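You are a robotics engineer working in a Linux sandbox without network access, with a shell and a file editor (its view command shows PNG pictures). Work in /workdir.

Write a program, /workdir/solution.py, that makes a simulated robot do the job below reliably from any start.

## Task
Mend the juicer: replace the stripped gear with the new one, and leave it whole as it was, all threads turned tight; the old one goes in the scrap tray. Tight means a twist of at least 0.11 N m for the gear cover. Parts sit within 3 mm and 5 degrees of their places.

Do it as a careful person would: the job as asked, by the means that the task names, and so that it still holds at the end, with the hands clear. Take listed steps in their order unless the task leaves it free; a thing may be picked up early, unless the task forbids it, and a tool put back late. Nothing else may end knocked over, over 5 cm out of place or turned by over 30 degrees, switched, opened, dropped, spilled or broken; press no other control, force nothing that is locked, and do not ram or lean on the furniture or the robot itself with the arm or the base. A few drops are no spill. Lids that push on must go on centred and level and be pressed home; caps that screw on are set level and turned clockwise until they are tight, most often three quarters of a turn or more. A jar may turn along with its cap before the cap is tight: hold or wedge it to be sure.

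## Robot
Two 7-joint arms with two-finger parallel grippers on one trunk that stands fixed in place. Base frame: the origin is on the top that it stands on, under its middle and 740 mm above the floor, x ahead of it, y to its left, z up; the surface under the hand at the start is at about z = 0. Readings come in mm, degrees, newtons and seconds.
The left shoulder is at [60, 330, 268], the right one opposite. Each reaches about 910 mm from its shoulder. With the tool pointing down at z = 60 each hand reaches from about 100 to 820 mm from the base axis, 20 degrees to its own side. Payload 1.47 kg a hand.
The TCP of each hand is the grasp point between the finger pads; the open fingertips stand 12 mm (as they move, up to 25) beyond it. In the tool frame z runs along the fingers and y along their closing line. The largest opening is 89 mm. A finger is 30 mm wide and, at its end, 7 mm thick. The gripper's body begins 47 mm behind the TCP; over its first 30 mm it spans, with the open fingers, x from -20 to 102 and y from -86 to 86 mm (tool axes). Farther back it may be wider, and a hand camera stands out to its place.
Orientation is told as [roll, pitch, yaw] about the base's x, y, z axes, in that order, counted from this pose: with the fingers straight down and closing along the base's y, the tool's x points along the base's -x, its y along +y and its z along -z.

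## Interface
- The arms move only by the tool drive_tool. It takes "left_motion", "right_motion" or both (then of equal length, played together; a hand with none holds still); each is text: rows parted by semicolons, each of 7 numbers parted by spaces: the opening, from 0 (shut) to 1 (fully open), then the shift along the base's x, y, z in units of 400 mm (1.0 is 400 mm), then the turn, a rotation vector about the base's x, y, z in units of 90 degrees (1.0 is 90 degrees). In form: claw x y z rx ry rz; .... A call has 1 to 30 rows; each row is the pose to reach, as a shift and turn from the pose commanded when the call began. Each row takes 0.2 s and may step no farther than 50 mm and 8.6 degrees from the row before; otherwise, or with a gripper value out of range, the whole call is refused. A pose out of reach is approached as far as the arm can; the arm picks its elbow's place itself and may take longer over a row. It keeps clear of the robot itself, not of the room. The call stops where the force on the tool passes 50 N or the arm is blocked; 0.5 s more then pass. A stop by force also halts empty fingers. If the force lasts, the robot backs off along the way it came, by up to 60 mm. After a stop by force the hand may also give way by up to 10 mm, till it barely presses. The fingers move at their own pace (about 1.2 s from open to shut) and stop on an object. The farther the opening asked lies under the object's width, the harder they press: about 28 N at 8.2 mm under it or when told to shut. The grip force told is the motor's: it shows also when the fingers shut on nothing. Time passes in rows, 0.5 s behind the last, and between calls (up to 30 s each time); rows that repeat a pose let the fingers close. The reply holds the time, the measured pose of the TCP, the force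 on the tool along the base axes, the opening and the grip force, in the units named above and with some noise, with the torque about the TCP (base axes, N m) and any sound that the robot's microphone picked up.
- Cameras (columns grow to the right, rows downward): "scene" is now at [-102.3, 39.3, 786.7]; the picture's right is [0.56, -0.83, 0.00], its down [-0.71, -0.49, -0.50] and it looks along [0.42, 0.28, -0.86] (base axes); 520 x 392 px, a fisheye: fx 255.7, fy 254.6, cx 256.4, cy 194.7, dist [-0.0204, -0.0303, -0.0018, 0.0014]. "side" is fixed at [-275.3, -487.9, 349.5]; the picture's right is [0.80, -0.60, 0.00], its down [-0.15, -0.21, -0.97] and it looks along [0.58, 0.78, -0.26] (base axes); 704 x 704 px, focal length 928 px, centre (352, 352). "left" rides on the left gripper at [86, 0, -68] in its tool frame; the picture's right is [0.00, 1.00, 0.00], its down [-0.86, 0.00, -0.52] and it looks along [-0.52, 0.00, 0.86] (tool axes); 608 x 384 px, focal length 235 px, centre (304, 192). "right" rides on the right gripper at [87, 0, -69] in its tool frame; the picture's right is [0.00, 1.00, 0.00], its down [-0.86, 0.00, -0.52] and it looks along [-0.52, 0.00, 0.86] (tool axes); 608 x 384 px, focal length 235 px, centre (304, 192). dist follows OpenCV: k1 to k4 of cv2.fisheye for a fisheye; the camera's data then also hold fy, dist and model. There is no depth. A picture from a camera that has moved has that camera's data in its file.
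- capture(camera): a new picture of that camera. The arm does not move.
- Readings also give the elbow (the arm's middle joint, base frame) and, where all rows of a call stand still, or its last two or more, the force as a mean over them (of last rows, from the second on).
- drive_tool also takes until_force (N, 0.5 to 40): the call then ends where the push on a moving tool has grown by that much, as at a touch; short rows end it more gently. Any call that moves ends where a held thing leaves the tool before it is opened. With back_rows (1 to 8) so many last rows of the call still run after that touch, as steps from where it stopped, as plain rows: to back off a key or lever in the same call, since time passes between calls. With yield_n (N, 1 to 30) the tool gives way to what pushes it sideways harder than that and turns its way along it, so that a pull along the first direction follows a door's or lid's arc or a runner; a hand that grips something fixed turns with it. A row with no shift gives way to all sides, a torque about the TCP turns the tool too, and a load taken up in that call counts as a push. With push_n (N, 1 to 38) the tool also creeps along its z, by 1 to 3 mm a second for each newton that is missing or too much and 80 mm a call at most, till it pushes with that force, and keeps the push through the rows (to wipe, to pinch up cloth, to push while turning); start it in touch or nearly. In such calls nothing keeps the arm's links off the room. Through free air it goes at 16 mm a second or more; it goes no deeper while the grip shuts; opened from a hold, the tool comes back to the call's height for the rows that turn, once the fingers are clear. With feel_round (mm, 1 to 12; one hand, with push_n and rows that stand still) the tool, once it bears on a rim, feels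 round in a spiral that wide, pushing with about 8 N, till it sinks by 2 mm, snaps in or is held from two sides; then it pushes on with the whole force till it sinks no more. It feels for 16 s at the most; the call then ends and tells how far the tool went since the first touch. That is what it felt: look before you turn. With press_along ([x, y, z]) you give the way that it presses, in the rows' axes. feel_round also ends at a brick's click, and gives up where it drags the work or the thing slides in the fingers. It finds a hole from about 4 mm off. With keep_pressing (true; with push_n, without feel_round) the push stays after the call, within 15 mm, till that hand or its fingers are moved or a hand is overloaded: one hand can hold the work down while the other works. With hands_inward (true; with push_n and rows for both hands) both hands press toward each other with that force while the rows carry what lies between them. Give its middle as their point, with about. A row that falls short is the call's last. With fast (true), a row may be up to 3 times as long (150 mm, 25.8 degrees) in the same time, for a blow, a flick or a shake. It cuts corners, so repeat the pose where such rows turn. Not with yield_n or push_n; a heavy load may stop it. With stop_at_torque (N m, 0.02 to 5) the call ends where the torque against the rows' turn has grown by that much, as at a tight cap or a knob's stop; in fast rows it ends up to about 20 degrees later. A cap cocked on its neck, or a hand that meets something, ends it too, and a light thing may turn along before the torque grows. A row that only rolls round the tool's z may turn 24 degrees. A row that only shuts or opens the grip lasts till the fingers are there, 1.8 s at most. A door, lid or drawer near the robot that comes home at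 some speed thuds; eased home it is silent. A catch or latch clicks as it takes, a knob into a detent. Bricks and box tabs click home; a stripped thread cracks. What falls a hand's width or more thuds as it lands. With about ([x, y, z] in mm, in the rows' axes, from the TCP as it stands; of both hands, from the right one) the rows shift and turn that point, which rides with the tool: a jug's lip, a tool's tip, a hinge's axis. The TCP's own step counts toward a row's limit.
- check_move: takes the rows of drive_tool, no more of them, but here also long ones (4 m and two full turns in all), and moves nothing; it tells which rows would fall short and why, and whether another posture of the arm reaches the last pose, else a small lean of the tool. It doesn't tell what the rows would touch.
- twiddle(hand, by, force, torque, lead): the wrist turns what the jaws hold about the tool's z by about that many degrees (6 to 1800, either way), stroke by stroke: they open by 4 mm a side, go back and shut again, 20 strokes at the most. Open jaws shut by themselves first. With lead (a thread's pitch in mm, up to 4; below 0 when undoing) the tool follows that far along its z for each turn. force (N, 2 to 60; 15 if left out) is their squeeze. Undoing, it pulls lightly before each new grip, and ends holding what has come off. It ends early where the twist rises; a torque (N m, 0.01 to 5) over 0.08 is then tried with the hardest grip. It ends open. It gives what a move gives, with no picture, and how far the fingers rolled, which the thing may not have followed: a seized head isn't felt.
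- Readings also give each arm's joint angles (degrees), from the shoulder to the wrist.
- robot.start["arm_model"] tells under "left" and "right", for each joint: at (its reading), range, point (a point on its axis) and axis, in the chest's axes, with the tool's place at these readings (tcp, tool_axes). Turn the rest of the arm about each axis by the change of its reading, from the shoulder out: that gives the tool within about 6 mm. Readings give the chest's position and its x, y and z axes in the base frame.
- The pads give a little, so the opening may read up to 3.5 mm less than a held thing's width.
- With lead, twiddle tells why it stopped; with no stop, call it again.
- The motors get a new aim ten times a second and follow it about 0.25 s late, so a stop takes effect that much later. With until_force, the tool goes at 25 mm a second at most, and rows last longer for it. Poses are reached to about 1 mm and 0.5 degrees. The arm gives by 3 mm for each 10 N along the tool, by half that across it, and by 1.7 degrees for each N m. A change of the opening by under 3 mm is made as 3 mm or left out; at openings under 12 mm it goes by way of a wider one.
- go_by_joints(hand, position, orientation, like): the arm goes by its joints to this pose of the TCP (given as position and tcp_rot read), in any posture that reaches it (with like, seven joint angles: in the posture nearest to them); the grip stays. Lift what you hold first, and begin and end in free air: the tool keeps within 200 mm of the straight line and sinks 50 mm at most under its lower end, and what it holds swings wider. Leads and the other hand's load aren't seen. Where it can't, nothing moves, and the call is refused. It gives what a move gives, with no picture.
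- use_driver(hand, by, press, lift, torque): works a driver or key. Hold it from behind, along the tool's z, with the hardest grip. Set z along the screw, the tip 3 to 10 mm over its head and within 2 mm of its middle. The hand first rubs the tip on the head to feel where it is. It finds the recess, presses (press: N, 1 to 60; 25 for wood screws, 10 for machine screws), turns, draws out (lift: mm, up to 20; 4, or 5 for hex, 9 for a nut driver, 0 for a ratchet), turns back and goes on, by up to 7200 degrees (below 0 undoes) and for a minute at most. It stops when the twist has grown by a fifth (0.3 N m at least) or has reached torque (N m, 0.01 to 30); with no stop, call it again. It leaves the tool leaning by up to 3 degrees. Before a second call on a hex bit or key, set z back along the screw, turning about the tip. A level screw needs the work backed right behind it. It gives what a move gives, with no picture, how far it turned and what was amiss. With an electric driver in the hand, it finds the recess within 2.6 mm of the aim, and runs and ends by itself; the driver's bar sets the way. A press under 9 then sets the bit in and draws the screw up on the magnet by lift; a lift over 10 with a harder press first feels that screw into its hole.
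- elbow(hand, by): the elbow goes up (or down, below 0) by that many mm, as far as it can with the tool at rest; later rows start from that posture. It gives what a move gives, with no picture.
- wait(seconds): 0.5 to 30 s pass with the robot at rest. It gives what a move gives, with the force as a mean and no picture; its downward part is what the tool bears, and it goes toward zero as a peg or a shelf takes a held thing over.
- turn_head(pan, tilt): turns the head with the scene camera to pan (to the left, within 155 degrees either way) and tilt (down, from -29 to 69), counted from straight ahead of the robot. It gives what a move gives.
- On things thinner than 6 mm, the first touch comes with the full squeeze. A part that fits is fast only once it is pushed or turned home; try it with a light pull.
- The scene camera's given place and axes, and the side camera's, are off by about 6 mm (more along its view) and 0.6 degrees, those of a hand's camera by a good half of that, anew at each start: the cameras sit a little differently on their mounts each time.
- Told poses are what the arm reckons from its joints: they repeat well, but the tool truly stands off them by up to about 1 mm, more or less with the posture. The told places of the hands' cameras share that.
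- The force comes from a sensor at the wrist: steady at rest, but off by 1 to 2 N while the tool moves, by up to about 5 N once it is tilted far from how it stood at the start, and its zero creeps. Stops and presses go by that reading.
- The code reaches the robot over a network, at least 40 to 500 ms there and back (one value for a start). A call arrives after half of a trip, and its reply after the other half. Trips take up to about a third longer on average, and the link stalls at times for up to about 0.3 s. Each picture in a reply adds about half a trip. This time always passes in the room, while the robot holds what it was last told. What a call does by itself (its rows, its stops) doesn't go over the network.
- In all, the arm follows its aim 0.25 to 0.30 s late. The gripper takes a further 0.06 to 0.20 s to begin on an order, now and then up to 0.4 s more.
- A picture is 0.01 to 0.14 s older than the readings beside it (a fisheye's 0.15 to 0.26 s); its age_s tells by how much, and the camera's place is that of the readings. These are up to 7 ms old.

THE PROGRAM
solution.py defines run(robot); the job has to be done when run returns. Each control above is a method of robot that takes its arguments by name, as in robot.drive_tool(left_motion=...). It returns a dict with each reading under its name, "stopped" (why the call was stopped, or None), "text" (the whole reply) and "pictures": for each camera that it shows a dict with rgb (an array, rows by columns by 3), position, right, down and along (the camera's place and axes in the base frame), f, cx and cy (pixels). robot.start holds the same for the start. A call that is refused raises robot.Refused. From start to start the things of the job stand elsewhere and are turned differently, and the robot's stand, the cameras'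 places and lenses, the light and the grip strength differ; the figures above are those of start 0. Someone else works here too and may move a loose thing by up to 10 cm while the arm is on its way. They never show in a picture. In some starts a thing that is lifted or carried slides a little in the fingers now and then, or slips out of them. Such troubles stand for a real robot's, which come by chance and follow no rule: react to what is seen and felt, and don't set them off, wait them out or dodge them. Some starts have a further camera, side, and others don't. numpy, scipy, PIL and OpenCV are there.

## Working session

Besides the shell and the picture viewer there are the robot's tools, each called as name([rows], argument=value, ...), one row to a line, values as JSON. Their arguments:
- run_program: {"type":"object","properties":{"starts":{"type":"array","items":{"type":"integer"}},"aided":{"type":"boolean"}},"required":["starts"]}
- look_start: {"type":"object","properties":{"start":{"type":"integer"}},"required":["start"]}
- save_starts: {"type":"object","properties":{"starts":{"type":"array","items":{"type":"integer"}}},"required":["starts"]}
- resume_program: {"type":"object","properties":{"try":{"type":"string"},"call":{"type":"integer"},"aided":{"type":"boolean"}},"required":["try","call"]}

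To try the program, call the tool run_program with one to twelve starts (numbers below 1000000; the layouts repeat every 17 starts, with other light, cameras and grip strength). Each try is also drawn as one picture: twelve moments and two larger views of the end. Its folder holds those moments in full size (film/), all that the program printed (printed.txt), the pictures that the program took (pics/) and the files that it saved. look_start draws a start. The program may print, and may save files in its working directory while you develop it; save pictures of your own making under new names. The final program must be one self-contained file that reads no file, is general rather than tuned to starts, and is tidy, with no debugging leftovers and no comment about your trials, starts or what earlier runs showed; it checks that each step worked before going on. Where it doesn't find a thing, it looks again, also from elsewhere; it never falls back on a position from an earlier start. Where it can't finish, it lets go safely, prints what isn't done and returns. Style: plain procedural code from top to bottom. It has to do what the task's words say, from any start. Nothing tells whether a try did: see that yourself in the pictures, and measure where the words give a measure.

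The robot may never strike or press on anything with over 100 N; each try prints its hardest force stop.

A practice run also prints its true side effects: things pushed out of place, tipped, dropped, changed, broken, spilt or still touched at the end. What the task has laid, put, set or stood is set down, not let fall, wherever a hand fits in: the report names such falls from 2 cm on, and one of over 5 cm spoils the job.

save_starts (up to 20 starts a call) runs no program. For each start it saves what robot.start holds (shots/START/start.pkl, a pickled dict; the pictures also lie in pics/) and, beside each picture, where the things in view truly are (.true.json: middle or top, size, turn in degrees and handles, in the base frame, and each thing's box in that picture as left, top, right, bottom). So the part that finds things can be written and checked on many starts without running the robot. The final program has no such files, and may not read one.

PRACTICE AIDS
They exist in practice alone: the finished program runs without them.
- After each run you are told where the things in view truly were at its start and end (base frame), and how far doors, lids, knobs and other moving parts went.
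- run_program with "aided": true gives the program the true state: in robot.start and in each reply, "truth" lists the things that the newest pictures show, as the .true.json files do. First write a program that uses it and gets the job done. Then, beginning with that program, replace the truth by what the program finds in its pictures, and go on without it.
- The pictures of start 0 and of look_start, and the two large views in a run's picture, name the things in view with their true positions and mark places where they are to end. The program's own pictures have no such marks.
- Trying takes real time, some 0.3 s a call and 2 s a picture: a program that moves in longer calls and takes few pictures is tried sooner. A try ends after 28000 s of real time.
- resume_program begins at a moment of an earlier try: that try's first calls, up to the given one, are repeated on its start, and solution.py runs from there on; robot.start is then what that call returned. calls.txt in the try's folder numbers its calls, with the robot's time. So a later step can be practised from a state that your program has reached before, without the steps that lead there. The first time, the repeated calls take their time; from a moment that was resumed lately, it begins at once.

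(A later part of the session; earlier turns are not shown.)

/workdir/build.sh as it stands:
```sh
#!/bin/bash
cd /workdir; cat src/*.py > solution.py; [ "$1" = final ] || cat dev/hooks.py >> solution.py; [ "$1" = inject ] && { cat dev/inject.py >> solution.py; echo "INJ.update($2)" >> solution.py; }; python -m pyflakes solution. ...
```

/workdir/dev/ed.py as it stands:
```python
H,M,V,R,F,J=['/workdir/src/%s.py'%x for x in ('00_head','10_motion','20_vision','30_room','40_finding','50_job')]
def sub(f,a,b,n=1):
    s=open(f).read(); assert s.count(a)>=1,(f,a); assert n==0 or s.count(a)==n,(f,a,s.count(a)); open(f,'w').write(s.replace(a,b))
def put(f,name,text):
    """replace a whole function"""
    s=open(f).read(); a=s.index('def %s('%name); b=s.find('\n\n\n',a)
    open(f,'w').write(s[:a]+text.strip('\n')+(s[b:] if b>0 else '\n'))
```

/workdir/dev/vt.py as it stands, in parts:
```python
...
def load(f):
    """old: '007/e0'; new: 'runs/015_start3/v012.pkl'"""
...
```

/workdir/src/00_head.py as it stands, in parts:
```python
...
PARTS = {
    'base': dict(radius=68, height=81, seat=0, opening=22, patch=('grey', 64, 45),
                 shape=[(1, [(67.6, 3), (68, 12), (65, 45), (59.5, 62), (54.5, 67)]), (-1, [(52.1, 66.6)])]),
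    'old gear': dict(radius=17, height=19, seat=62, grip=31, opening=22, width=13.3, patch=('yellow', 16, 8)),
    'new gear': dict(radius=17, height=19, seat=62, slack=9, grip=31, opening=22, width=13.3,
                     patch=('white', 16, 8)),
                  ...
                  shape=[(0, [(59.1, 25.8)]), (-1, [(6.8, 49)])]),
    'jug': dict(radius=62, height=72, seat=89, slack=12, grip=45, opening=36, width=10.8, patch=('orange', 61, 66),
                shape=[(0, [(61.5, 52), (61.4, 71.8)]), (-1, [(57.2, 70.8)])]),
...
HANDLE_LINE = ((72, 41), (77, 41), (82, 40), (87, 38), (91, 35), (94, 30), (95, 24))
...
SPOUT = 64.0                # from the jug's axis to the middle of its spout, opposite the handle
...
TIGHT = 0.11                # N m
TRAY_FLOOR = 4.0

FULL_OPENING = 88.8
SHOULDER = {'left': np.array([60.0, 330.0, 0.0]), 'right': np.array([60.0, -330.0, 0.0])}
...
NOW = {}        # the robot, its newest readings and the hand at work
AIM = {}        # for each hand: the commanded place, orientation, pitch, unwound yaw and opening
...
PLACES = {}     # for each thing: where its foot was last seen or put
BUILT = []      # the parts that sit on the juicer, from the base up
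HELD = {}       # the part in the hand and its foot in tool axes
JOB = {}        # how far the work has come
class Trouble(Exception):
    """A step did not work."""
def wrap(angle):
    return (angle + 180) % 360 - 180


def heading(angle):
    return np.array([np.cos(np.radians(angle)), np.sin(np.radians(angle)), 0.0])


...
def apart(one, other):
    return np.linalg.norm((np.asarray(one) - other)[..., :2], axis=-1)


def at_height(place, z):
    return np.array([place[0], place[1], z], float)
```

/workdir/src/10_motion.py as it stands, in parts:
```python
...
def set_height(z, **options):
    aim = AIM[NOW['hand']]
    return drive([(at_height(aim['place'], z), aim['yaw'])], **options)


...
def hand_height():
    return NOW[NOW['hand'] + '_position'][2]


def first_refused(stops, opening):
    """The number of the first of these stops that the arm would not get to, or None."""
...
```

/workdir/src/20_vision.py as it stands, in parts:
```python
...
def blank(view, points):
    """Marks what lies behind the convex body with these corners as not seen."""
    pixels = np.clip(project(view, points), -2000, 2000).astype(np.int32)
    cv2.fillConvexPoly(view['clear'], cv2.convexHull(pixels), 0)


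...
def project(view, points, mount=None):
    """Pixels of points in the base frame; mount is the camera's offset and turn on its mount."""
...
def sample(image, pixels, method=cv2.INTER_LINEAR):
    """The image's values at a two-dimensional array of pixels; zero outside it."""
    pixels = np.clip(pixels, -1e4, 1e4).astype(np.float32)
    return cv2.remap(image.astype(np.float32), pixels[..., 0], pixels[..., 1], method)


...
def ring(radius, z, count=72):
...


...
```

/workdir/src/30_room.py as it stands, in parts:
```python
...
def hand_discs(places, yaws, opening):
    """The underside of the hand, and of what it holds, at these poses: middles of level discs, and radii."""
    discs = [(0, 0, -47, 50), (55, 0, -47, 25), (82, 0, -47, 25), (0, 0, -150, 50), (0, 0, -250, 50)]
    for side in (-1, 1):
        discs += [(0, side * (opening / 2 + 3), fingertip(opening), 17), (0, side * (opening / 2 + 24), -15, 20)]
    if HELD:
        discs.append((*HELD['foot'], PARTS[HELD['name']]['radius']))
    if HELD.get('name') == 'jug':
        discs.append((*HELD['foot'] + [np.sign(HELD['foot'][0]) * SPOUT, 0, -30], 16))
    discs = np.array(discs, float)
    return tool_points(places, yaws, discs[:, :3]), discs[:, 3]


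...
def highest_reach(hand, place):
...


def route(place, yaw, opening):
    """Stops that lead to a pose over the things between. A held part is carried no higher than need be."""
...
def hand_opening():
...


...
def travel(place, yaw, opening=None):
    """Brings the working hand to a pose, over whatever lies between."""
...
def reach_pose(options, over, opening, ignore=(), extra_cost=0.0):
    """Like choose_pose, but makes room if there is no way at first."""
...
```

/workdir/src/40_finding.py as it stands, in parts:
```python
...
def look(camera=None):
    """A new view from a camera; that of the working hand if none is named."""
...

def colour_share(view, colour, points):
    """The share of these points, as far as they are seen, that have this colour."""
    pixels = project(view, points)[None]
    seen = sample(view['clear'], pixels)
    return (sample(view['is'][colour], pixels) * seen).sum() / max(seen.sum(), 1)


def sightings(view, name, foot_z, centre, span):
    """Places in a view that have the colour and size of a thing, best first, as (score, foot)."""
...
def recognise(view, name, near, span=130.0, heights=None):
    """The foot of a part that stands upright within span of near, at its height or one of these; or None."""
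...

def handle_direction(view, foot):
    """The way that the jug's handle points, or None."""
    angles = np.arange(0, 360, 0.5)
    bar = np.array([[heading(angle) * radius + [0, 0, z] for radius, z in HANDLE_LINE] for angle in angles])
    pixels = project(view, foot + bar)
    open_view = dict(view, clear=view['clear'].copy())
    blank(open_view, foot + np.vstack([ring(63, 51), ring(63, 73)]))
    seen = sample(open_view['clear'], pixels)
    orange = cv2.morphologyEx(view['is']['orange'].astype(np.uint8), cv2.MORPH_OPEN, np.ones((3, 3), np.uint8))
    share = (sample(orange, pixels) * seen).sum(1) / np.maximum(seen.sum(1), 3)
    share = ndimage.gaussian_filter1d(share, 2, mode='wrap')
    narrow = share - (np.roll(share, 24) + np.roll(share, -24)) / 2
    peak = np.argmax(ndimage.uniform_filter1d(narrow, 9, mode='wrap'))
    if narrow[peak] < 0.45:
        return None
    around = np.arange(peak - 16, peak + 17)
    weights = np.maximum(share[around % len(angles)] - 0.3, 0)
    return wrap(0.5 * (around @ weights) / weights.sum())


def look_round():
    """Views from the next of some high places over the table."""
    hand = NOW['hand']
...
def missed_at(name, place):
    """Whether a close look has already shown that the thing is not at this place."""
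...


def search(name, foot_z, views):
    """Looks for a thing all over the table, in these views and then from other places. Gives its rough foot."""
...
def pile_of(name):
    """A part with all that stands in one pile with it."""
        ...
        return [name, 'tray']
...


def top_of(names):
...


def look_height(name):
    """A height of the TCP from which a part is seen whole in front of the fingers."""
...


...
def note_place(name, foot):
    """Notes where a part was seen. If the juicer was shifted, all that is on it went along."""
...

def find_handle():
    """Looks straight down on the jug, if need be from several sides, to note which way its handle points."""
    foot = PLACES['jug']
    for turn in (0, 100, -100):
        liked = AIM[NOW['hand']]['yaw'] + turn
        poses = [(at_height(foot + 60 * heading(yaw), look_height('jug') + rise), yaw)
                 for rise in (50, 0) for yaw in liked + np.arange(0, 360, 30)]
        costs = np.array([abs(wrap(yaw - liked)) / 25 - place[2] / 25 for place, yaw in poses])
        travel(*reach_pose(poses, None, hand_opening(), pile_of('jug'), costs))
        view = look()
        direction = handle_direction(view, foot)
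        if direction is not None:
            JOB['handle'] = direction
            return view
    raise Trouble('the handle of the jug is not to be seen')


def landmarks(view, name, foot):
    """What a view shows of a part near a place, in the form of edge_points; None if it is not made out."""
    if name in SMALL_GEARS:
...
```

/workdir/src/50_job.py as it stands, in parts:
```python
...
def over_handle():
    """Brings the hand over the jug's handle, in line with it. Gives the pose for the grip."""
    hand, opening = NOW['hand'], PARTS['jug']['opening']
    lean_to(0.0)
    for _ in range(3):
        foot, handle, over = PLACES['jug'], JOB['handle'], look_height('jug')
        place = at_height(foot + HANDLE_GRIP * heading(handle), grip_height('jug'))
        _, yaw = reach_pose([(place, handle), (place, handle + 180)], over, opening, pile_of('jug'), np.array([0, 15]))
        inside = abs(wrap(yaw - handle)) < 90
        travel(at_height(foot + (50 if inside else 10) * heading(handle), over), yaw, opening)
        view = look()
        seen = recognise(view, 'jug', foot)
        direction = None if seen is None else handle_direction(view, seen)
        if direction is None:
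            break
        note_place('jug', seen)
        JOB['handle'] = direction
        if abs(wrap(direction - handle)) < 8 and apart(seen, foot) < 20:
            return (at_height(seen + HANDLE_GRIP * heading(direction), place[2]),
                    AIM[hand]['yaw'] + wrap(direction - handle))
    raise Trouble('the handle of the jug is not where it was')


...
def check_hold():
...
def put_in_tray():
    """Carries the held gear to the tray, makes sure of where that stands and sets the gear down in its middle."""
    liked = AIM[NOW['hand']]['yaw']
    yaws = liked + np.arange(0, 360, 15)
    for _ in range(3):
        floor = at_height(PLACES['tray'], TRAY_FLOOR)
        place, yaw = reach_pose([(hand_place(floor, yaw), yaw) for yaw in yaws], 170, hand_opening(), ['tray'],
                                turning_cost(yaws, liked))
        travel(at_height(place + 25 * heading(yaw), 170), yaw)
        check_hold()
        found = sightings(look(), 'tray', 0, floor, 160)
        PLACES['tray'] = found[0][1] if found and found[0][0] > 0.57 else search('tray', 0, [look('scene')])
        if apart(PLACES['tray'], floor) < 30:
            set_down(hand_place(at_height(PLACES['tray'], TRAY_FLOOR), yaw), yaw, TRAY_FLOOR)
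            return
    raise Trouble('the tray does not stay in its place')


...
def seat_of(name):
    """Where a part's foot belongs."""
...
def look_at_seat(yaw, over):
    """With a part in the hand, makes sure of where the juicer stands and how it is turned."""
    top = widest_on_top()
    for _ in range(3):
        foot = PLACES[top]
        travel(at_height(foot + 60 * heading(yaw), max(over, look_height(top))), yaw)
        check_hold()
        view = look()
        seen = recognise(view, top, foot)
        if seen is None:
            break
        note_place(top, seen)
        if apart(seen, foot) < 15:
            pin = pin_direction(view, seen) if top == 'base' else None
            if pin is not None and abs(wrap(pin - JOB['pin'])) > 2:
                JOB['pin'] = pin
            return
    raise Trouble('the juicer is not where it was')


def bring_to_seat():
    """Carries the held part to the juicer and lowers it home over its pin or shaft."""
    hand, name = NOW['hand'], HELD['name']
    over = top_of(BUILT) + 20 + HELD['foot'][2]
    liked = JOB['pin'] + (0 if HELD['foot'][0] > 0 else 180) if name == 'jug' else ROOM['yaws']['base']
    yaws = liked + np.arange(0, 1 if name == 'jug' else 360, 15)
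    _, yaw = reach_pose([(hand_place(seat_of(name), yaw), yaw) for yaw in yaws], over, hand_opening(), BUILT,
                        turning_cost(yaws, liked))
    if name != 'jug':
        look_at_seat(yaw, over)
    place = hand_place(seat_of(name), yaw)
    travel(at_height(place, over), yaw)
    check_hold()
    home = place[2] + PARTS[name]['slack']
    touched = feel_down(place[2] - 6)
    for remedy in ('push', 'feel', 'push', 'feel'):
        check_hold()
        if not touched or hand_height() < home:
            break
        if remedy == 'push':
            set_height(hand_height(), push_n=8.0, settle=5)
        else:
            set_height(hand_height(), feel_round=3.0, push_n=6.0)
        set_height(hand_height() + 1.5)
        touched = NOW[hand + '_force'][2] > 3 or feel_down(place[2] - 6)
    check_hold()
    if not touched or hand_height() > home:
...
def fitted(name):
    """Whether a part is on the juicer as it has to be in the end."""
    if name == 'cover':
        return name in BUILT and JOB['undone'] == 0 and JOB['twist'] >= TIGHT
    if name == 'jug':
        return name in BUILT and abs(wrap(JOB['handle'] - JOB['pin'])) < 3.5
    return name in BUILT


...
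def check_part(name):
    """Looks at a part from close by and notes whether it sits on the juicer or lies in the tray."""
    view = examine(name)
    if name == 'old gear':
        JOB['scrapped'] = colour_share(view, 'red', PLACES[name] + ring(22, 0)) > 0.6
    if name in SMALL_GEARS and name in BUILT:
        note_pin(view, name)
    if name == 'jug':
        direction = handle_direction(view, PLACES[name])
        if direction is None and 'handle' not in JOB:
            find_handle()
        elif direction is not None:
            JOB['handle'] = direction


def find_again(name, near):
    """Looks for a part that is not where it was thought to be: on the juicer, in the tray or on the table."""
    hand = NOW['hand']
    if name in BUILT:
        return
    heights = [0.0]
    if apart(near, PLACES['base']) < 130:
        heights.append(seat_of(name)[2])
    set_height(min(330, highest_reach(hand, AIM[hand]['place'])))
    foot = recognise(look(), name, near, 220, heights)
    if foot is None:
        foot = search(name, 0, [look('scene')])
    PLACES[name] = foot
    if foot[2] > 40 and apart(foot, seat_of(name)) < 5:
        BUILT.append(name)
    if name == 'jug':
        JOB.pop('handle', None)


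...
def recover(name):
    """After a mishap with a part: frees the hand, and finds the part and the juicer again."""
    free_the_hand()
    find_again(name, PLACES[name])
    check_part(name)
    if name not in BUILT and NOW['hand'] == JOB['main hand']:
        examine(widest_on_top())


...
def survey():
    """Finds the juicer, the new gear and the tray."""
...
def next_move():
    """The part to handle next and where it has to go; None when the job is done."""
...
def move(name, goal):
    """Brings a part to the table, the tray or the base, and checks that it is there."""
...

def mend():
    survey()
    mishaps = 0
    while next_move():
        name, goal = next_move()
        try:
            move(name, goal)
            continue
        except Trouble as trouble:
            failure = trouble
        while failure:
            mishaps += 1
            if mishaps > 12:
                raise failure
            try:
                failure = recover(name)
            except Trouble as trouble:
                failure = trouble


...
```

View /workdir/pics/a.png

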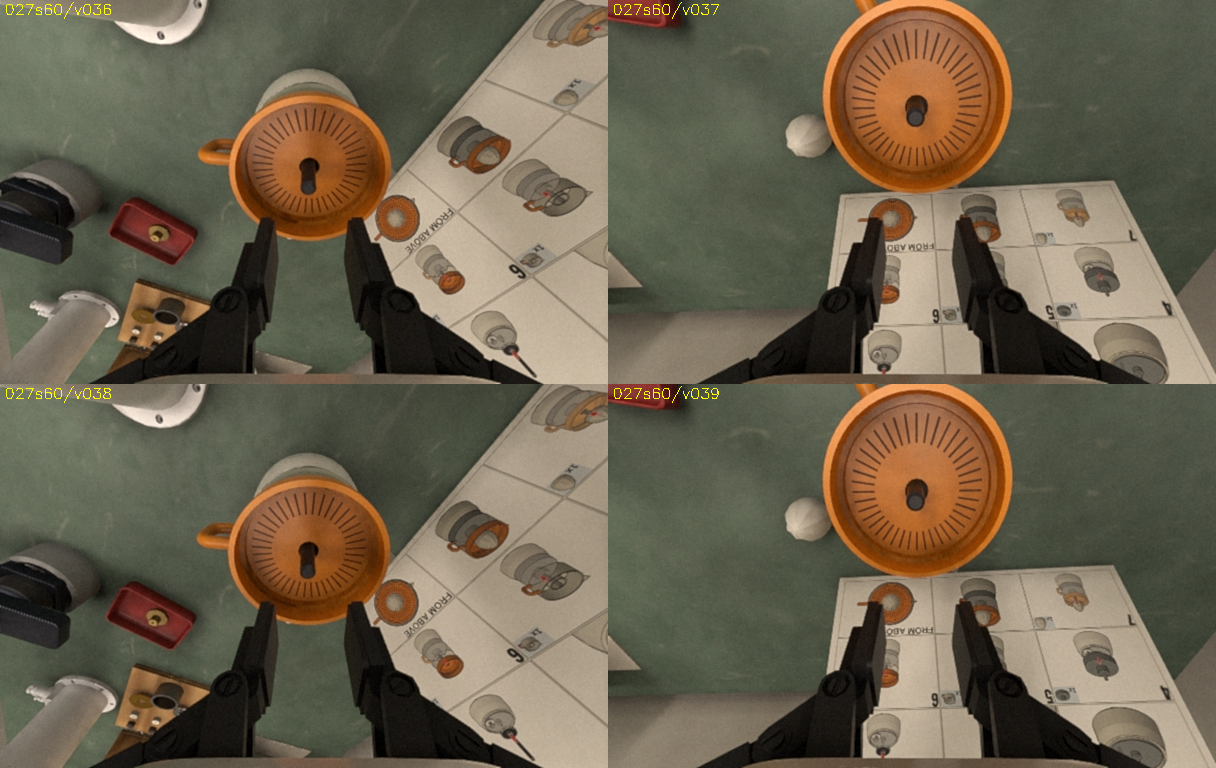

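```bash
cd /workdir && cat > /tmp/p2.py <<'EOF'
exec(open('/workdir/dev/ed.py').read())
sub(H, "seat=89, slack=12,", "seat=89, slack=24,")
sub(H, "TRAY_FLOOR = 4.0\n", "TRAY_FLOOR = 4.0\nSLIDE = 20.0                # how far a part may sink in the fingers and still be held\n")
sub(R, '''        discs.append((*HELD['foot'], PARTS[HELD['name']]['radius']))''', '''        discs.append((*HELD['foot'] + [0, 0, SLIDE], PARTS[HELD['name']]['radius']))''')
sub(R, "np.sign(HELD['foot'][0]) * SPOUT, 0, -30], 16))", "np.sign(HELD['foot'][0]) * SPOUT, 0, SLIDE - 30], 16))")
sub(J, "over = top_of(BUILT) + 20 + HELD['foot'][2]", "over = top_of(BUILT) + 12 + SLIDE + HELD['foot'][2]")
sub(J, "        if not touched or hand_height() < home:\n", "        if not touched or not home < hand_height() < place[2] + 22:\n")
sub(F, '''def colour_share(''', '''def look_from(place, yaw, offsets, opening=None):
    """A view from the first spot that the hand gets to of those at these offsets from place, along its yaw."""
    spots, width = [place + offset * heading(yaw) for offset in offsets], opening or hand_opening()
    travel(next((spot for spot in spots[:-1] if first_refused(route(spot, yaw, width), width) is None), spots[-1]),
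           yaw, opening)
    return look()


def colour_share(''')
sub(J, '''        inside = abs(wrap(yaw - handle)) < 90
        travel(at_height(foot + (50 if inside else 10) * heading(handle), over), yaw, opening)
        view = look()
        seen = recognise(view, 'jug', foot)
        direction = None if seen is None else handle_direction(view, seen)
        if direction is None:
            break
''', '''        offsets = (-36, 0) if abs(wrap(yaw - handle)) < 90 else (76, 50, 25)
        view = look_from(at_height(place, over), yaw, offsets, opening)
        seen = recognise(view, 'jug', foot)
        direction = None if seen is None else handle_direction(view, seen)
        if direction is None:
            break
''')
sub(J, '''    raise Trouble('the handle of the jug is not where it was')''', '''    del JOB['handle']
    raise Trouble('the handle of the jug is not where it was')''')
sub(J, '''        travel(at_height(place + 25 * heading(yaw), 170), yaw)
        check_hold()
        found = sightings(look(), 'tray', 0, floor, 160)
''', '''        found = sightings(look_from(at_height(place, 170), yaw, (25, 0)), 'tray', 0, floor, 160)
        check_hold()
''')
sub(J, '''        travel(at_height(foot + 60 * heading(yaw), max(over, look_height(top))), yaw)
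        check_hold()
        view = look()
''', '''        view = look_from(at_height(foot, max(over, look_height(top))), yaw, (60, 40, 20, 0))
        check_hold()
''')
sub(J, "        return name in BUILT and abs(wrap(JOB['handle'] - JOB['pin'])) < 3.5", "        return name in BUILT and 'handle' in JOB and abs(wrap(JOB['handle'] - JOB['pin'])) < 3.5")
sub(J, '''        direction = handle_direction(view, PLACES[name])
        if direction is None and 'handle' not in JOB:
            find_handle()
        elif direction is not None:
            JOB['handle'] = direction
''', '''        direction = handle_direction(view, PLACES[name])
        if 'handle' not in JOB or direction is not None and abs(wrap(direction - JOB['handle'])) > 10:
            find_handle()
        elif direction is not None:
            JOB['handle'] = direction
''')
put(J, 'find_again', '''
def find_again(name):
    """Looks for a part that is not where it was thought to be: on the juicer, in the tray or on the table."""
    hand, near = NOW['hand'], PLACES[name]
    if name in BUILT and not missed_at(name, near):
        return
    heights = [0.0] + ([seat_of(name)[2]] if apart(near, PLACES['base']) < 130 else [])
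    set_height(min(330, highest_reach(hand, AIM[hand]['place'])))
    foot = recognise(look(), name, near, 220, heights)
    if foot is None:
        foot = search(name, 0, [look('scene')])
    if name in BUILT and foot[2] < 40:
        BUILT.remove(name)
    elif name not in BUILT and foot[2] > 40 and apart(foot, seat_of(name)) < 5:
        PLACES[name] = foot
        BUILT.append(name)
    note_place(name, foot)
    if name == 'jug':
        JOB.pop('handle', None)
''')
sub(J, "find_again(name, PLACES[name])", "find_again(name)")
put(F, 'find_handle', '''
def find_handle():
    """Looks straight down on the jug from several sides, till two views agree on which way its handle points."""
    foot, first, directions = PLACES['jug'], AIM[NOW['hand']]['yaw'], []
    for turn in (0, 70, -70, 140, -140):
        poses = [(at_height(foot + 60 * heading(yaw), look_height('jug') + rise), yaw)
                 for rise in (50, 0) for yaw in first + turn + np.arange(0, 360, 30)]
        costs = np.array([abs(wrap(yaw - first - turn)) / 8 - place[2] / 25 for place, yaw in poses])
        travel(*reach_pose(poses, None, hand_opening(), pile_of('jug'), costs))
        view = look()
        direction = handle_direction(view, foot)
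        if direction is not None:
            agreeing = [each for each in directions if abs(wrap(each - direction)) < 4]
            if agreeing:
                JOB['handle'] = direction + wrap(agreeing[0] - direction) / 2
                return view
            directions.append(direction)
    raise Trouble('the handle of the jug is not to be seen')
''')
EOF
python /tmp/p2.py && ./build.sh; cat dev/t7.py | head -40
```

```text
1620 solution.py
exec(open('dev/vt.py').read())
TRUE = {'old gear': 'stripped gear', 'new gear': 'new gear', 'drive gear': 'drive gear', 'cover': 'gear cover', 'jug': 'strainer', 'cone': 'juicing cone'}
for n in SMALL_GEARS: PARTS[n]['shape']=[(0,[(17,0.5),(17,6)])]
res={}; ims=[]
for f in sorted(sum([glob.glob('runs/%s/v*.pkl'%a) for a in sys.argv[1:]],[])):
    d=pickle.load(open(f,'rb')); n=d['held'].get('name')
    if not n or d['camera']=='scene': continue
    v=load(f); pl,R=tool_pose(d['now']['hand']); nom=pl+R@d['held']['foot']
    s,foot=fit_part(v,PARTS[n]['shape'],nom,12)
    res.setdefault(n,[]).append('%s %.2f %s'%(v['name'][3:].split('/')[0],s,((foot-nom)@R)[:2].round(1)))
    if n=='new gear': ims.append(draw(v,PARTS[n]['shape'],foot,150,4))
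for k,r in res.items(): print(k,*r,sep='; ')
sheet(ims,6)
```

```bash
cd /workdir && cat > /tmp/p3.py <<'EOF'
exec(open('/workdir/dev/ed.py').read())
put(J, 'mend', '''
def mend():
    """Works part by part. After a mishap, the part in question is found again before the work goes on."""
    survey()
    name, lost, mishaps = None, False, 0
    for _ in range(40):
        try:
            if lost:
                recover(name)
            if not next_move():
                return
            lost, (name, goal) = False, next_move()
            move(name, goal)
        except Trouble:
            lost, mishaps = True, mishaps + 1
            if mishaps > 12:
                raise
    raise Trouble('the parts do not stay in their places')
''')
EOF
python /tmp/p3.py && ./build.sh; cat dev/vt.py; cat > dev/t9.py <<'EOF'
exec(open('dev/vt.py').read())
rows=[]
def scores(view, foot):
    angles = np.arange(0, 360, 0.5)
    open_view = dict(view, clear=view['clear'].copy())
    blank(open_view, foot + np.vstack([ring(63, 51), ring(63, 73)]))
    orange = cv2.morphologyEx(view['is']['orange'].astype(np.uint8), cv2.MORPH_OPEN, np.ones((3, 3), np.uint8))
    out=[]
    for line in (HANDLE_LINE, ((108,40),(111,40),(114,40))):
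        bar = np.array([[heading(angle) * radius + [0, 0, z] for radius, z in line] for angle in angles])
        pixels = project(view, foot + bar); seen = sample(open_view['clear'], pixels)
        share = (sample(orange, pixels) * seen).sum(1) / np.maximum(seen.sum(1), 3)
        out.append(ndimage.gaussian_filter1d(share, 2, mode='wrap'))
    s,b=out
    fl=lambda k:(np.roll(s,k)+np.roll(s,-k))/2
    return angles,[s-fl(24), s-fl(18), s-fl(18)-b/2, s-fl(16)-b/2, s-np.maximum(np.roll(s,20),np.roll(s,-20))-b/2]
for f in sorted(sum([glob.glob('runs/%s/v*.pkl'%a) for a in sys.argv[1:]],[])):
    d=pickle.load(open(f,'rb'))
    st=' '.join(d['stack'])
    if not any(k in st for k in ('find_handle','over_handle','check_part jug')) or d['camera']=='scene' or not d['truth']: continue
    t=[t for t in d['truth'] if t['name']=='juice jug']; s_=[t for t in d['truth'] if t['name']=='strainer']
    if not t or not s_ or t[0]['tilt']>2 or abs(s_[0]['centre'][2]-t[0]['centre'][2]-32)>3: continue
    v=load(f); foot=np.r_[s_[0]['centre'][:2],t[0]['foot_top_z'][0]]
    a,ss=scores(v,foot); near=abs(wrap(a-t[0]['yaw']))<6; far=abs(wrap(a-t[0]['yaw']))>14
    rows.append((v['name'] if 'name' in v else f,st.split()[-2:],[(s[near].max(),s[far].max()) for s in ss]))
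A=np.array([r[2] for r in rows]); print(A.shape)
for k in range(A.shape[1]): print(k,'true pct',np.percentile(A[:,k,0],[0,2,5,10,25,50]).round(2),'false top',np.sort(A[:,k,1])[-14:].round(2),'wrong',((A[:,k,1]>A[:,k,0])&(A[:,k,1]>.45)).sum(), 'none',(A[:,k].max(1)<.45).sum())
EOF
python dev/t9.py '02[567]_*'
```

```text
1619 solution.py
import pickle,sys,glob,json
for f in ['00_head','10_motion','20_vision','30_room','40_finding']: exec(open(f'/workdir/src/{f}.py').read())
CAL0=np.load('/workdir/dev/cal0.npy')[:6]
MOUNT.update(scene=np.zeros(6),left=np.zeros(6),right=CAL0)
def load(f):
    """old: '007/e0'; new: 'runs/015_start3/v012.pkl'"""
    if f.endswith('.pkl'):
        d=pickle.load(open(f,'rb')); NOW.update(d['now']); cam=d['camera']
        v=make_view(d['pic'],cam); v['dev']=d; BUILT[:]=d.get('built',[]); MOUNT[cam]=d['mount']; v['name']=f.split('/')[-2][:3]+'s'+f.split('/')[-2].split('start')[1]+'/'+f.split('/')[-1][:-4]
    else:
        d=pickle.load(open('runs/'+f.replace('/','_start0/')+'.pkl','rb')); NOW.update(d['r']); MOUNT['right']=CAL0
        v=make_view(d['pic'],'right'); v['name']=f
    v['truth']={t['name']:t for t in d['truth'] or []}
    return v
def draw(v,shape,foot,size=230,sc=2,mask=True):
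    im=v['rgb'][:,:,::-1].astype(np.uint8).copy()
    if mask: im[v['clear']==0,0]=90
    im=cv2.resize(im,None,fx=sc,fy=sc,interpolation=cv2.INTER_CUBIC)
    P,_,_=outline(v,shape,foot); px=project(v,foot+P)
    for u in px: cv2.circle(im,tuple(int(k) for k in np.round((u+.5)*sc-.5)),1,(255,0,255),-1)
    c=(px.min(0)+px.max(0))/2*sc; c=np.clip(c,size*0.6,[im.shape[1]-size*.6,im.shape[0]-size*.6])
    im=cv2.getRectSubPix(im,(size*2,size*2),(int(c[0])+.5,int(c[1])+.5)); cv2.putText(im,v['name'],(4,14),0,.5,(0,255,255)); return im
def sheet(ims,cols=4,out='pics/a.png'):
    while len(ims)%cols: ims.append(ims[0]*0)
    cv2.imwrite(out,np.vstack([np.hstack(ims[i:i+cols]) for i in range(0,len(ims),cols)]))
(175, 5, 2)
0 true pct [0.   0.   0.   0.   0.33 1.  ] false top [0.31 0.99 1.   1.   1.   1.   1.   1.   1.   1.   1.   1.   1.   1.  ] wrong 13 none 45
1 true pct [0.   0.   0.   0.   0.33 1.  ] false top [0.31 0.93 0.93 0.93 0.94 0.94 0.94 0.95 0.95 0.96 0.96 0.96 0.97 0.97] wrong 13 none 45
2 true pct [0.   0.   0.   0.   0.33 1.  ] false top [0.31 0.83 0.86 0.86 0.86 0.87 0.87 0.87 0.88 0.9  0.91 0.92 0.92 0.94] wrong 13 none 45
3 true pct [0.   0.   0.   0.   0.33 1.  ] false top [0.31 0.7  0.71 0.71 0.72 0.72 0.72 0.73 0.75 0.78 0.79 0.81 0.81 0.83] wrong 12 none 45
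4 true pct [0.   0.   0.   0.   0.33 1.  ] false top [0.31 0.88 0.91 0.91 0.92 0.92 0.92 0.92 0.93 0.93 0.94 0.96 0.96 0.96] wrong 13 none 45
```

```bash
cd /workdir && cat > /tmp/p4.py <<'EOF'
exec(open('/workdir/dev/ed.py').read())
put(F, 'handle_direction', '''
def handle_direction(view, foot):
    """The way that the jug's handle points, or None. It is an orange bar with no orange beside or beyond it."""
    angles = np.arange(0, 360, 0.5)
    open_view = dict(view, clear=view['clear'].copy())
    blank(open_view, foot + np.vstack([ring(63, 51), ring(63, 73)]))
    orange = cv2.morphologyEx(view['is']['orange'].astype(np.uint8), cv2.MORPH_OPEN, np.ones((3, 3), np.uint8))
    shares = []
    for line in (HANDLE_LINE, ((108, 40), (111, 40), (114, 40))):
        pixels = project(view, foot + np.stack([ring(radius, z, len(angles)) for radius, z in line], 1))
        seen = sample(open_view['clear'], pixels)
        share = (sample(orange, pixels) * seen).sum(1) / np.maximum(seen.sum(1), 3)
        shares.append(ndimage.gaussian_filter1d(share, 2, mode='wrap'))
    bar, beyond = shares
    score = bar - (np.roll(bar, 17) + np.roll(bar, -17) + beyond) / 2
    peak = np.argmax(ndimage.uniform_filter1d(score, 9, mode='wrap'))
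    if score[peak] < 0.45:
        return None
    around = np.arange(peak - 16, peak + 17)
    weights = np.maximum(bar[around % len(angles)] - 0.3, 0)
    return wrap(0.5 * (around @ weights) / weights.sum())
''')
EOF
python /tmp/p4.py && ./build.sh; cat > dev/t9.py <<'EOF'
exec(open('dev/vt.py').read())
import collections
res=collections.defaultdict(list)
for f in sorted(sum([glob.glob('runs/%s/v*.pkl'%a) for a in sys.argv[1:]],[])):
    d=pickle.load(open(f,'rb'))
    st=' '.join(d['stack'])
    k=[k for k in ('find_handle','over_handle','check_part jug') if k in st]
    if not k or d['camera']=='scene' or not d['truth']: continue
    t=[t for t in d['truth'] if t['name']=='juice jug']; s_=[t for t in d['truth'] if t['name']=='strainer']
    if not t or not s_ or t[0]['tilt']>2 or abs(s_[0]['centre'][2]-t[0]['centre'][2]-32)>3: continue
    v=load(f); foot=recognise(v,'jug',np.r_[s_[0]['centre'][:2],t[0]['foot_top_z'][0]])
    if foot is None: print('unrec',v['name']); continue
    h=handle_direction(v,foot); res[k[0]].append((v['name'],None if h is None else round(wrap(h-t[0]['yaw']),1)))
for k,r in res.items():
    e=np.array([x for _,x in r if x is not None]); print(k,len(r),'none',len(r)-len(e),'rms',e[abs(e)<10].std().round(2),[(n,x) for n,x in r if x is not None and abs(x)>2.2], [n for n,x in r if x is None and k!='check_part jug'])
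EOF
python dev/t9.py '02[567]_*'
```

```text
1621 solution.py
find_handle 42 none 1 rms 0.37 [] ['025s48/v007']
over_handle 70 none 13 rms 0.34 [] ['027s60/v037', '027s60/v039', '027s60/v041', '027s60/v043', '027s60/v045', '027s60/v047', '027s60/v049', '027s60/v051', '027s60/v053', '027s60/v055', '027s60/v057', '027s60/v059', '027s60/v061']
check_part jug 63 none 31 rms 0.63 [('027s60/v048', np.float64(152.4)), ('027s60/v054', np.float64(153.1)), ('027s60/v056', np.float64(152.3))] []
```

run_program(starts=[52,60,61,63,64,65,66,67,68,69,71,72], aided=true)

```text
start 52: the program ran to its end; ended at 520 s after 270 calls; force stops 0; side effects: none; picture: runs/028_start52/film.png
truly, at the start (base frame, mm): juicer base middle [284.0, 181.0, 40.0], turned -60.0 degrees; new gear middle [43.0, 108.0, 10.0], turned 102.0 degrees; juice jug middle [289.0, 171.0, 115.0], turned -60.0 degrees; strainer middle [284.0, 181.0, 147.0], turned -60.0 degrees; juicing cone middle [284.0, 181.0, 165.0], turned -60.0 degrees; gear cover middle [284.0, 181.0, 87.0], turned -60.0 degrees; press scrap top [185.0, -50.0, 4.0], turned -90.0 degrees; juicer leaflet middle [546.0, 422.0, 133.0], turned -90.0 degrees
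truly, at the end (base frame, mm): juicer base middle [284.0, 180.0, 40.0], turned -60.0 degrees; new gear middle [301.0, 151.0, 72.0], turned 78.0 degrees; juice jug middle [289.0, 171.0, 115.0], turned -61.0 degrees; strainer middle [284.0, 181.0, 147.0], turned -61.0 degrees; juicing cone middle [283.0, 180.0, 165.0], turned -60.0 degrees; gear cover middle [284.0, 180.0, 87.0], turned -13.0 degrees; stripped gear middle [191.0, -48.0, 14.0], turned -45.0 degrees; press scrap top [185.0, -50.0, 4.0], turned -90.0 degrees; scrap tray middle [185.0, -50.0, 13.0], turned -90.0 degrees; juicer leaflet middle [546.0, 422.0, 133.0], turned -90.0 degrees
Done. The gear cover took a twist of 0.20 N m.
end 270 calls 41 pics 806 s real; cpu 15

start 60: the program ran to its end; ended at 443 s after 269 calls; force stops 0; side effects: none; picture: runs/028_start60/film.png
truly, at the start (base frame, mm): juicer base middle [279.0, 275.0, 40.0], turned -154.0 degrees; new gear middle [165.0, 118.0, 10.0], turned -96.0 degrees; juice jug middle [270.0, 271.0, 115.0], turned -154.0 degrees; strainer middle [279.0, 275.0, 147.0], turned -154.0 degrees; juicing cone middle [279.0, 275.0, 165.0], turned -154.0 degrees; gear cover middle [279.0, 275.0, 87.0], turned -154.0 degrees; press scrap top [143.0, -11.0, 4.0], turned -10.0 degrees; drill leaflet middle [539.0, -520.0, 133.0], turned -90.0 degrees; juicer leaflet middle [526.0, 362.0, 133.0], turned -89.0 degrees; nylon planet gear middle [270.0, -330.0, 19.0], turned -90.0 degrees; steel planet gear middle [270.0, -380.0, 19.0], turned -90.0 degrees; planet carrier middle [265.0, -260.0, 23.0], turned -90.0 degrees
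truly, at the end (base frame, mm): juicer base middle [279.0, 275.0, 40.0], turned -154.0 degrees; new gear middle [248.0, 261.0, 72.0], turned -66.0 degrees; juice jug middle [269.0, 270.0, 115.0], turned -155.0 degrees; strainer middle [279.0, 275.0, 147.0], turned -155.0 degrees; juicing cone middle [279.0, 275.0, 165.0], turned -154.0 degrees; gear cover middle [279.0, 275.0, 87.0], turned -135.0 degrees; stripped gear middle [142.0, -14.0, 14.0], turned -169.0 degrees; press scrap top [143.0, -11.0, 4.0], turned -10.0 degrees; juicer leaflet middle [526.0, 362.0, 133.0], turned -89.0 degrees; scrap tray middle [143.0, -11.0, 13.0], turned -10.0 degrees
Done. The gear cover took a twist of 0.17 N m.
end 269 calls 42 pics 743 s real; cpu 15

start 61: the program ran to its end; ended at 495 s after 312 calls; force stops 0; side effects: none; picture: runs/028_start61/film.png
truly, at the start (base frame, mm): juicer base middle [170.0, 182.0, 40.0], turned -86.0 degrees; new gear middle [241.0, -51.0, 10.0], turned 81.0 degrees; juice jug middle [171.0, 171.0, 115.0], turned -86.0 degrees; strainer middle [170.0, 182.0, 147.0], turned -86.0 degrees; juicing cone middle [170.0, 182.0, 165.0], turned -86.0 degrees; gear cover middle [170.0, 182.0, 87.0], turned -86.0 degrees; press scrap top [235.0, -200.0, 4.0], turned -90.0 degrees; juicer leaflet middle [489.0, 417.0, 133.0], turned -99.0 degrees
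truly, at the end (base frame, mm): juicer base middle [171.0, 181.0, 40.0], turned -87.0 degrees; new gear middle [172.0, 147.0, 72.0], turned 80.0 degrees; juice jug middle [171.0, 170.0, 115.0], turned -86.0 degrees; strainer middle [171.0, 181.0, 147.0], turned -86.0 degrees; juicing cone middle [171.0, 181.0, 165.0], turned -71.0 degrees; gear cover middle [171.0, 181.0, 87.0], turned 167.0 degrees; stripped gear middle [238.0, -200.0, 14.0], turned -86.0 degrees; press scrap top [235.0, -200.0, 4.0], turned -90.0 degrees; juicer leaflet middle [489.0, 417.0, 133.0], turned -99.0 degrees
#155 !! ove drive gear base/bring_to_seat/look_at_seat 134.80 174.80 the hand was stopped on its way: out of reach
#179 !! ove drive gear base/bring_to_seat/look_at_seat 134.80 175.00 the hand was stopped on its way: out of reach
Done. The gear cover took a twist of 0.18 N m.
end 312 calls 47 pics 845 s real; cpu 16

start 63: the program ran to its end; ended at 839 s after 686 calls; force stops 0; side effects: none; picture: runs/028_start63/film.png
truly, at the start (base frame, mm): juicer base middle [347.0, 184.0, 40.0], turned -108.0 degrees; new gear middle [95.0, -49.0, 10.0], turned -167.0 degrees; juice jug middle [344.0, 174.0, 115.0], turned -108.0 degrees; strainer middle [347.0, 184.0, 147.0], turned -108.0 degrees; juicing cone middle [347.0, 184.0, 165.0], turned -108.0 degrees; gear cover middle [347.0, 184.0, 87.0], turned -108.0 degrees; press scrap top [206.0, 39.0, 4.0], turned 111.0 degrees; scrap tray middle [206.0, 39.0, 13.0], turned 111.0 degrees; juicer leaflet middle [659.0, 142.0, 133.0], turned -141.0 degrees
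truly, at the end (base frame, mm): juicer base middle [347.0, 184.0, 40.0], turned -108.0 degrees; new gear middle [337.0, 152.0, 72.0], turned -61.0 degrees; drive gear middle [347.0, 184.0, 122.0], turned -105.0 degrees; juice jug middle [317.0, -104.0, 26.0], turned -108.0 degrees; strainer middle [320.0, -94.0, 58.0], turned -108.0 degrees; juicing cone middle [380.0, 25.0, 26.0], turned -106.0 degrees; gear cover middle [171.0, 206.0, 25.0], turned -109.0 degrees; stripped gear middle [211.0, 34.0, 13.0], turned -122.0 degrees; press scrap top [206.0, 39.0, 4.0], turned 111.0 degrees; scrap tray middle [206.0, 39.0, 13.0], turned 111.0 degrees
Stopped because the parts do not stay in their places.
Not done: not fitted or not tight: cover, jug, cone.
end 686 calls 97 pics 1176 s real; cpu 32

start 64: the program ran to its end; ended at 507 s after 266 calls; force stops 0; side effects: none; picture: runs/028_start64/film.png
truly, at the start (base frame, mm): juicer base middle [328.0, -125.0, 40.0], turned 90.0 degrees; new gear middle [139.0, -89.0, 10.0], turned 149.0 degrees; juice jug middle [328.0, -114.0, 115.0], turned 90.0 degrees; strainer middle [328.0, -125.0, 147.0], turned 90.0 degrees; juicing cone middle [328.0, -125.0, 165.0], turned 90.0 degrees; gear cover middle [328.0, -125.0, 87.0], turned 90.0 degrees; press scrap top [159.0, 52.0, 4.0], turned -144.0 degrees; scrap tray middle [159.0, 52.0, 13.0], turned -144.0 degrees; juicer leaflet middle [314.0, -588.0, 133.0], turned 147.0 degrees
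truly, at the end (base frame, mm): juicer base middle [328.0, -125.0, 40.0], turned 90.0 degrees; juice jug middle [329.0, -115.0, 115.0], turned 90.0 degrees; strainer middle [329.0, -126.0, 147.0], turned 90.0 degrees; juicing cone middle [328.0, -126.0, 165.0], turned 90.0 degrees; gear cover middle [328.0, -125.0, 87.0], turned -57.0 degrees; stripped gear middle [155.0, 48.0, 14.0], turned 150.0 degrees; press scrap top [159.0, 52.0, 4.0], turned -144.0 degrees; scrap tray middle [159.0, 52.0, 13.0], turned -144.0 degrees
Done. The gear cover took a twist of 0.20 N m.
end 266 calls 39 pics 863 s real; cpu 14

start 65: the program ran to its end; ended at 486 s after 263 calls; force stops 0; side effects: none; picture: runs/028_start65/film.png
truly, at the start (base frame, mm): juicer base middle [406.0, -54.0, 40.0], turned 138.0 degrees; new gear middle [135.0, 82.0, 10.0], turned 21.0 degrees; juice jug middle [398.0, -46.0, 115.0], turned 138.0 degrees; strainer middle [406.0, -54.0, 147.0], turned 138.0 degrees; juicing cone middle [406.0, -54.0, 165.0], turned 138.0 degrees; gear cover middle [406.0, -54.0, 87.0], turned 138.0 degrees; press scrap top [127.0, -57.0, 4.0], turned 132.0 degrees; juicer leaflet middle [369.0, -486.0, 133.0], turned 137.0 degrees; scrap tray middle [127.0, -57.0, 13.0], turned 132.0 degrees
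truly, at the end (base frame, mm): juicer base middle [405.0, -52.0, 40.0], turned 137.0 degrees; new gear middle [380.0, -29.0, 72.0], turned -72.0 degrees; juice jug middle [397.0, -45.0, 115.0], turned 137.0 degrees; strainer middle [405.0, -52.0, 147.0], turned 137.0 degrees; juicing cone middle [405.0, -52.0, 165.0], turned 136.0 degrees; gear cover middle [405.0, -52.0, 87.0], turned -11.0 degrees; stripped gear middle [128.0, -54.0, 14.0], turned -135.0 degrees; press scrap top [127.0, -57.0, 4.0], turned 132.0 degrees; scrap tray middle [127.0, -57.0, 13.0], turned 132.0 degrees
Done. The gear cover took a twist of 0.18 N m.
end 263 calls 40 pics 819 s real; cpu 15

start 66: the program ran to its end; ended at 440 s after 271 calls; force stops 0; side effects: none; picture: runs/028_start66/film.png
truly, at the start (base frame, mm): juicer base middle [193.0, 58.0, 40.0], turned -52.0 degrees; new gear middle [110.0, -83.0, 10.0], turned -84.0 degrees; juice jug middle [199.0, 49.0, 115.0], turned -52.0 degrees; strainer middle [193.0, 58.0, 147.0], turned -52.0 degrees; juicing cone middle [193.0, 58.0, 165.0], turned -52.0 degrees; gear cover middle [193.0, 58.0, 87.0], turned -52.0 degrees; press scrap top [192.0, -216.0, 4.0], turned 104.0 degrees; juicer leaflet middle [573.0, 262.0, 133.0], turned -88.0 degrees; scrap tray middle [192.0, -216.0, 13.0], turned 104.0 degrees
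truly, at the end (base frame, mm): juicer base middle [193.0, 58.0, 40.0], turned -52.0 degrees; new gear middle [214.0, 31.0, 72.0], turned -100.0 degrees; juice jug middle [200.0, 50.0, 115.0], turned -52.0 degrees; strainer middle [193.0, 58.0, 147.0], turned -52.0 degrees; juicing cone middle [193.0, 58.0, 165.0], turned -52.0 degrees; gear cover middle [193.0, 58.0, 87.0], turned 4.0 degrees; stripped gear middle [198.0, -213.0, 14.0], turned -66.0 degrees; press scrap top [192.0, -216.0, 4.0], turned 104.0 degrees; scrap tray middle [192.0, -216.0, 13.0], turned 104.0 degrees
Done. The gear cover took a twist of 0.18 N m.
end 271 calls 41 pics 760 s real; cpu 15

start 67: the program ran to its end; ended at 588 s after 319 calls; force stops 0; side effects: none; picture: runs/028_start67/film.png
truly, at the start (base frame, mm): juicer base middle [133.0, 186.0, 40.0], turned -30.0 degrees; new gear middle [271.0, -17.0, 10.0], turned -83.0 degrees; juice jug middle [142.0, 181.0, 115.0], turned -30.0 degrees; strainer middle [133.0, 186.0, 147.0], turned -30.0 degrees; juicing cone middle [133.0, 186.0, 165.0], turned -30.0 degrees; gear cover middle [133.0, 186.0, 87.0], turned -30.0 degrees; press scrap top [342.0, 130.0, 4.0], turned -73.0 degrees; planet carrier middle [421.0, 371.0, 23.0], turned 45.0 degrees; ring gear middle [410.0, 297.0, 29.0], turned 45.0 degrees; nylon planet gear middle [467.0, 424.0, 19.0], turned 45.0 degrees; scrap tray middle [342.0, 130.0, 13.0], turned -73.0 degrees; wear plate middle [484.0, 308.0, 23.0], turned 45.0 degrees; nylon planet gear middle [502.0, 389.0, 19.0], turned 45.0 degrees; gear board middle [474.0, 361.0, 12.0], turned 135.0 degrees; steel planet gear middle [502.0, 460.0, 19.0], turned 45.0 degrees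; nylon planet gear middle [537.0, 354.0, 19.0], turned 45.0 degrees
truly, at the end (base frame, mm): juicer base middle [133.0, 186.0, 40.0], turned -30.0 degrees; new gear middle [162.0, 169.0, 72.0], turned -83.0 degrees; juice jug middle [143.0, 180.0, 115.0], turned -30.0 degrees; strainer middle [133.0, 186.0, 147.0], turned -30.0 degrees; juicing cone middle [133.0, 186.0, 165.0], turned -30.0 degrees; gear cover middle [133.0, 186.0, 87.0], turned 0.0 degrees; stripped gear middle [342.0, 132.0, 14.0], turned -30.0 degrees; press scrap top [342.0, 130.0, 4.0], turned -73.0 degrees; scrap tray middle [342.0, 130.0, 13.0], turned -73.0 degrees; ring gear middle [410.0, 297.0, 29.0], turned 45.0 degrees; planet carrier middle [421.0, 371.0, 23.0], turned 45.0 degrees; juicer leaflet middle [-234.0, 13.0, 133.0], turned 50.0 degrees; wear plate middle [484.0, 308.0, 23.0], turned 45.0 degrees
#87 !! move cover table/lift the cover left the fingers
Done. The gear cover took a twist of 0.15 N m.
end 319 calls 47 pics 937 s real; cpu 17

start 68: the program ran to its end; ended at 426 s after 266 calls; force stops 0; side effects: none; picture: runs/028_start68/film.png
truly, at the start (base frame, mm): juicer base middle [310.0, 192.0, 40.0], turned -115.0 degrees; new gear middle [165.0, 159.0, 10.0], turned -47.0 degrees; juice jug middle [306.0, 182.0, 115.0], turned -115.0 degrees; strainer middle [310.0, 192.0, 147.0], turned -115.0 degrees; juicing cone middle [310.0, 192.0, 165.0], turned -115.0 degrees; gear cover middle [310.0, 192.0, 87.0], turned -115.0 degrees; press scrap top [185.0, -50.0, 4.0], turned -90.0 degrees; juicer leaflet middle [464.0, 534.0, 133.0], turned -85.0 degrees; scrap tray middle [185.0, -50.0, 13.0], turned -90.0 degrees
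truly, at the end (base frame, mm): juicer base middle [310.0, 192.0, 40.0], turned -115.0 degrees; new gear middle [296.0, 161.0, 72.0], turned 59.0 degrees; juice jug middle [305.0, 182.0, 115.0], turned -116.0 degrees; strainer middle [310.0, 192.0, 147.0], turned -116.0 degrees; juicing cone middle [311.0, 192.0, 165.0], turned -115.0 degrees; gear cover middle [310.0, 192.0, 87.0], turned -73.0 degrees; stripped gear middle [185.0, -55.0, 13.0], turned -115.0 degrees; press scrap top [185.0, -50.0, 4.0], turned -90.0 degrees; scrap tray middle [185.0, -50.0, 13.0], turned -90.0 degrees; juicer leaflet middle [464.0, 534.0, 133.0], turned -85.0 degrees
Done. The gear cover took a twist of 0.18 N m.
end 266 calls 40 pics 753 s real; cpu 16

start 69: the program ran to its end; ended at 450 s after 276 calls; force stops 0; side effects: none; picture: runs/028_start69/film.png
truly, at the start (base frame, mm): juicer base middle [284.0, 180.0, 40.0], turned -60.0 degrees; new gear middle [43.0, 108.0, 10.0], turned 102.0 degrees; juice jug middle [289.0, 171.0, 115.0], turned -60.0 degrees; strainer middle [284.0, 180.0, 147.0], turned -60.0 degrees; juicing cone middle [284.0, 180.0, 165.0], turned -60.0 degrees; gear cover middle [284.0, 180.0, 87.0], turned -60.0 degrees; press scrap top [185.0, -50.0, 4.0], turned -90.0 degrees; juicer leaflet middle [546.0, 422.0, 133.0], turned -90.0 degrees; scrap tray middle [185.0, -50.0, 13.0], turned -90.0 degrees; ring gear middle [220.0, -200.0, 29.0], turned -90.0 degrees
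truly, at the end (base frame, mm): juicer base middle [284.0, 181.0, 40.0], turned -60.0 degrees; new gear middle [301.0, 151.0, 72.0], turned 163.0 degrees; juice jug middle [290.0, 172.0, 115.0], turned -60.0 degrees; strainer middle [285.0, 181.0, 147.0], turned -60.0 degrees; juicing cone middle [284.0, 181.0, 165.0], turned -55.0 degrees; gear cover middle [284.0, 181.0, 87.0], turned -11.0 degrees; stripped gear middle [183.0, -49.0, 14.0], turned -120.0 degrees; press scrap top [185.0, -50.0, 4.0], turned -90.0 degrees; scrap tray middle [185.0, -50.0, 13.0], turned -90.0 degrees; juicer leaflet middle [546.0, 422.0, 133.0], turned -90.0 degrees
Done. The gear cover took a twist of 0.18 N m.
end 276 calls 42 pics 751 s real; cpu 15

start 71: the program ran to its end; ended at 394 s after 266 calls; force stops 0; side effects: none; picture: runs/028_start71/film.png
truly, at the start (base frame, mm): juicer base middle [241.0, 227.0, 40.0], turned -93.0 degrees; new gear middle [142.0, 119.0, 10.0], turned -168.0 degrees; juice jug middle [240.0, 216.0, 115.0], turned -93.0 degrees; strainer middle [241.0, 227.0, 147.0], turned -93.0 degrees; juicing cone middle [241.0, 227.0, 165.0], turned -93.0 degrees; gear cover middle [241.0, 227.0, 87.0], turned -93.0 degrees; press scrap top [185.0, -50.0, 4.0], turned -90.0 degrees; juicer leaflet middle [483.0, 534.0, 133.0], turned -87.0 degrees; scrap tray middle [185.0, -50.0, 13.0], turned -90.0 degrees
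truly, at the end (base frame, mm): juicer base middle [241.0, 226.0, 40.0], turned -94.0 degrees; new gear middle [239.0, 192.0, 72.0], turned 146.0 degrees; juice jug middle [241.0, 215.0, 115.0], turned -94.0 degrees; strainer middle [242.0, 226.0, 147.0], turned -94.0 degrees; juicing cone middle [241.0, 226.0, 165.0], turned -91.0 degrees; gear cover middle [241.0, 226.0, 87.0], turned -117.0 degrees; stripped gear middle [189.0, -48.0, 14.0], turned -93.0 degrees; press scrap top [185.0, -50.0, 4.0], turned -90.0 degrees; scrap tray middle [185.0, -50.0, 13.0], turned -90.0 degrees; juicer leaflet middle [483.0, 534.0, 133.0], turned -87.0 degrees
Done. The gear cover took a twist of 0.18 N m.
end 266 calls 40 pics 711 s real; cpu 15

start 72: the program ran to its end; ended at 411 s after 272 calls; force stops 0; side effects: none; picture: runs/028_start72/film.png
truly, at the start (base frame, mm): juicer base middle [311.0, 186.0, 40.0], turned -97.0 degrees; new gear middle [144.0, 164.0, 10.0], turned -107.0 degrees; juice jug middle [310.0, 175.0, 115.0], turned -97.0 degrees; strainer middle [311.0, 186.0, 147.0], turned -97.0 degrees; juicing cone middle [311.0, 186.0, 165.0], turned -97.0 degrees; gear cover middle [311.0, 186.0, 87.0], turned -97.0 degrees; press scrap top [185.0, -50.0, 4.0], turned -90.0 degrees; juicer leaflet middle [422.0, 544.0, 133.0], turned -85.0 degrees; scrap tray middle [185.0, -50.0, 13.0], turned -90.0 degrees; ring gear middle [220.0, -200.0, 29.0], turned -90.0 degrees
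truly, at the end (base frame, mm): juicer base middle [312.0, 186.0, 40.0], turned -97.0 degrees; new gear middle [308.0, 153.0, 72.0], turned -2.0 degrees; juice jug middle [311.0, 176.0, 115.0], turned -97.0 degrees; strainer middle [312.0, 187.0, 147.0], turned -97.0 degrees; juicing cone middle [312.0, 186.0, 165.0], turned -97.0 degrees; gear cover middle [312.0, 186.0, 87.0], turned -48.0 degrees; stripped gear middle [182.0, -47.0, 14.0], turned -157.0 degrees; press scrap top [185.0, -50.0, 4.0], turned -90.0 degrees; scrap tray middle [185.0, -50.0, 13.0], turned -90.0 degrees; juicer leaflet middle [422.0, 544.0, 133.0], turned -85.0 degrees
Done. The gear cover took a twist of 0.18 N m.
end 272 calls 41 pics 678 s real; cpu 15
```

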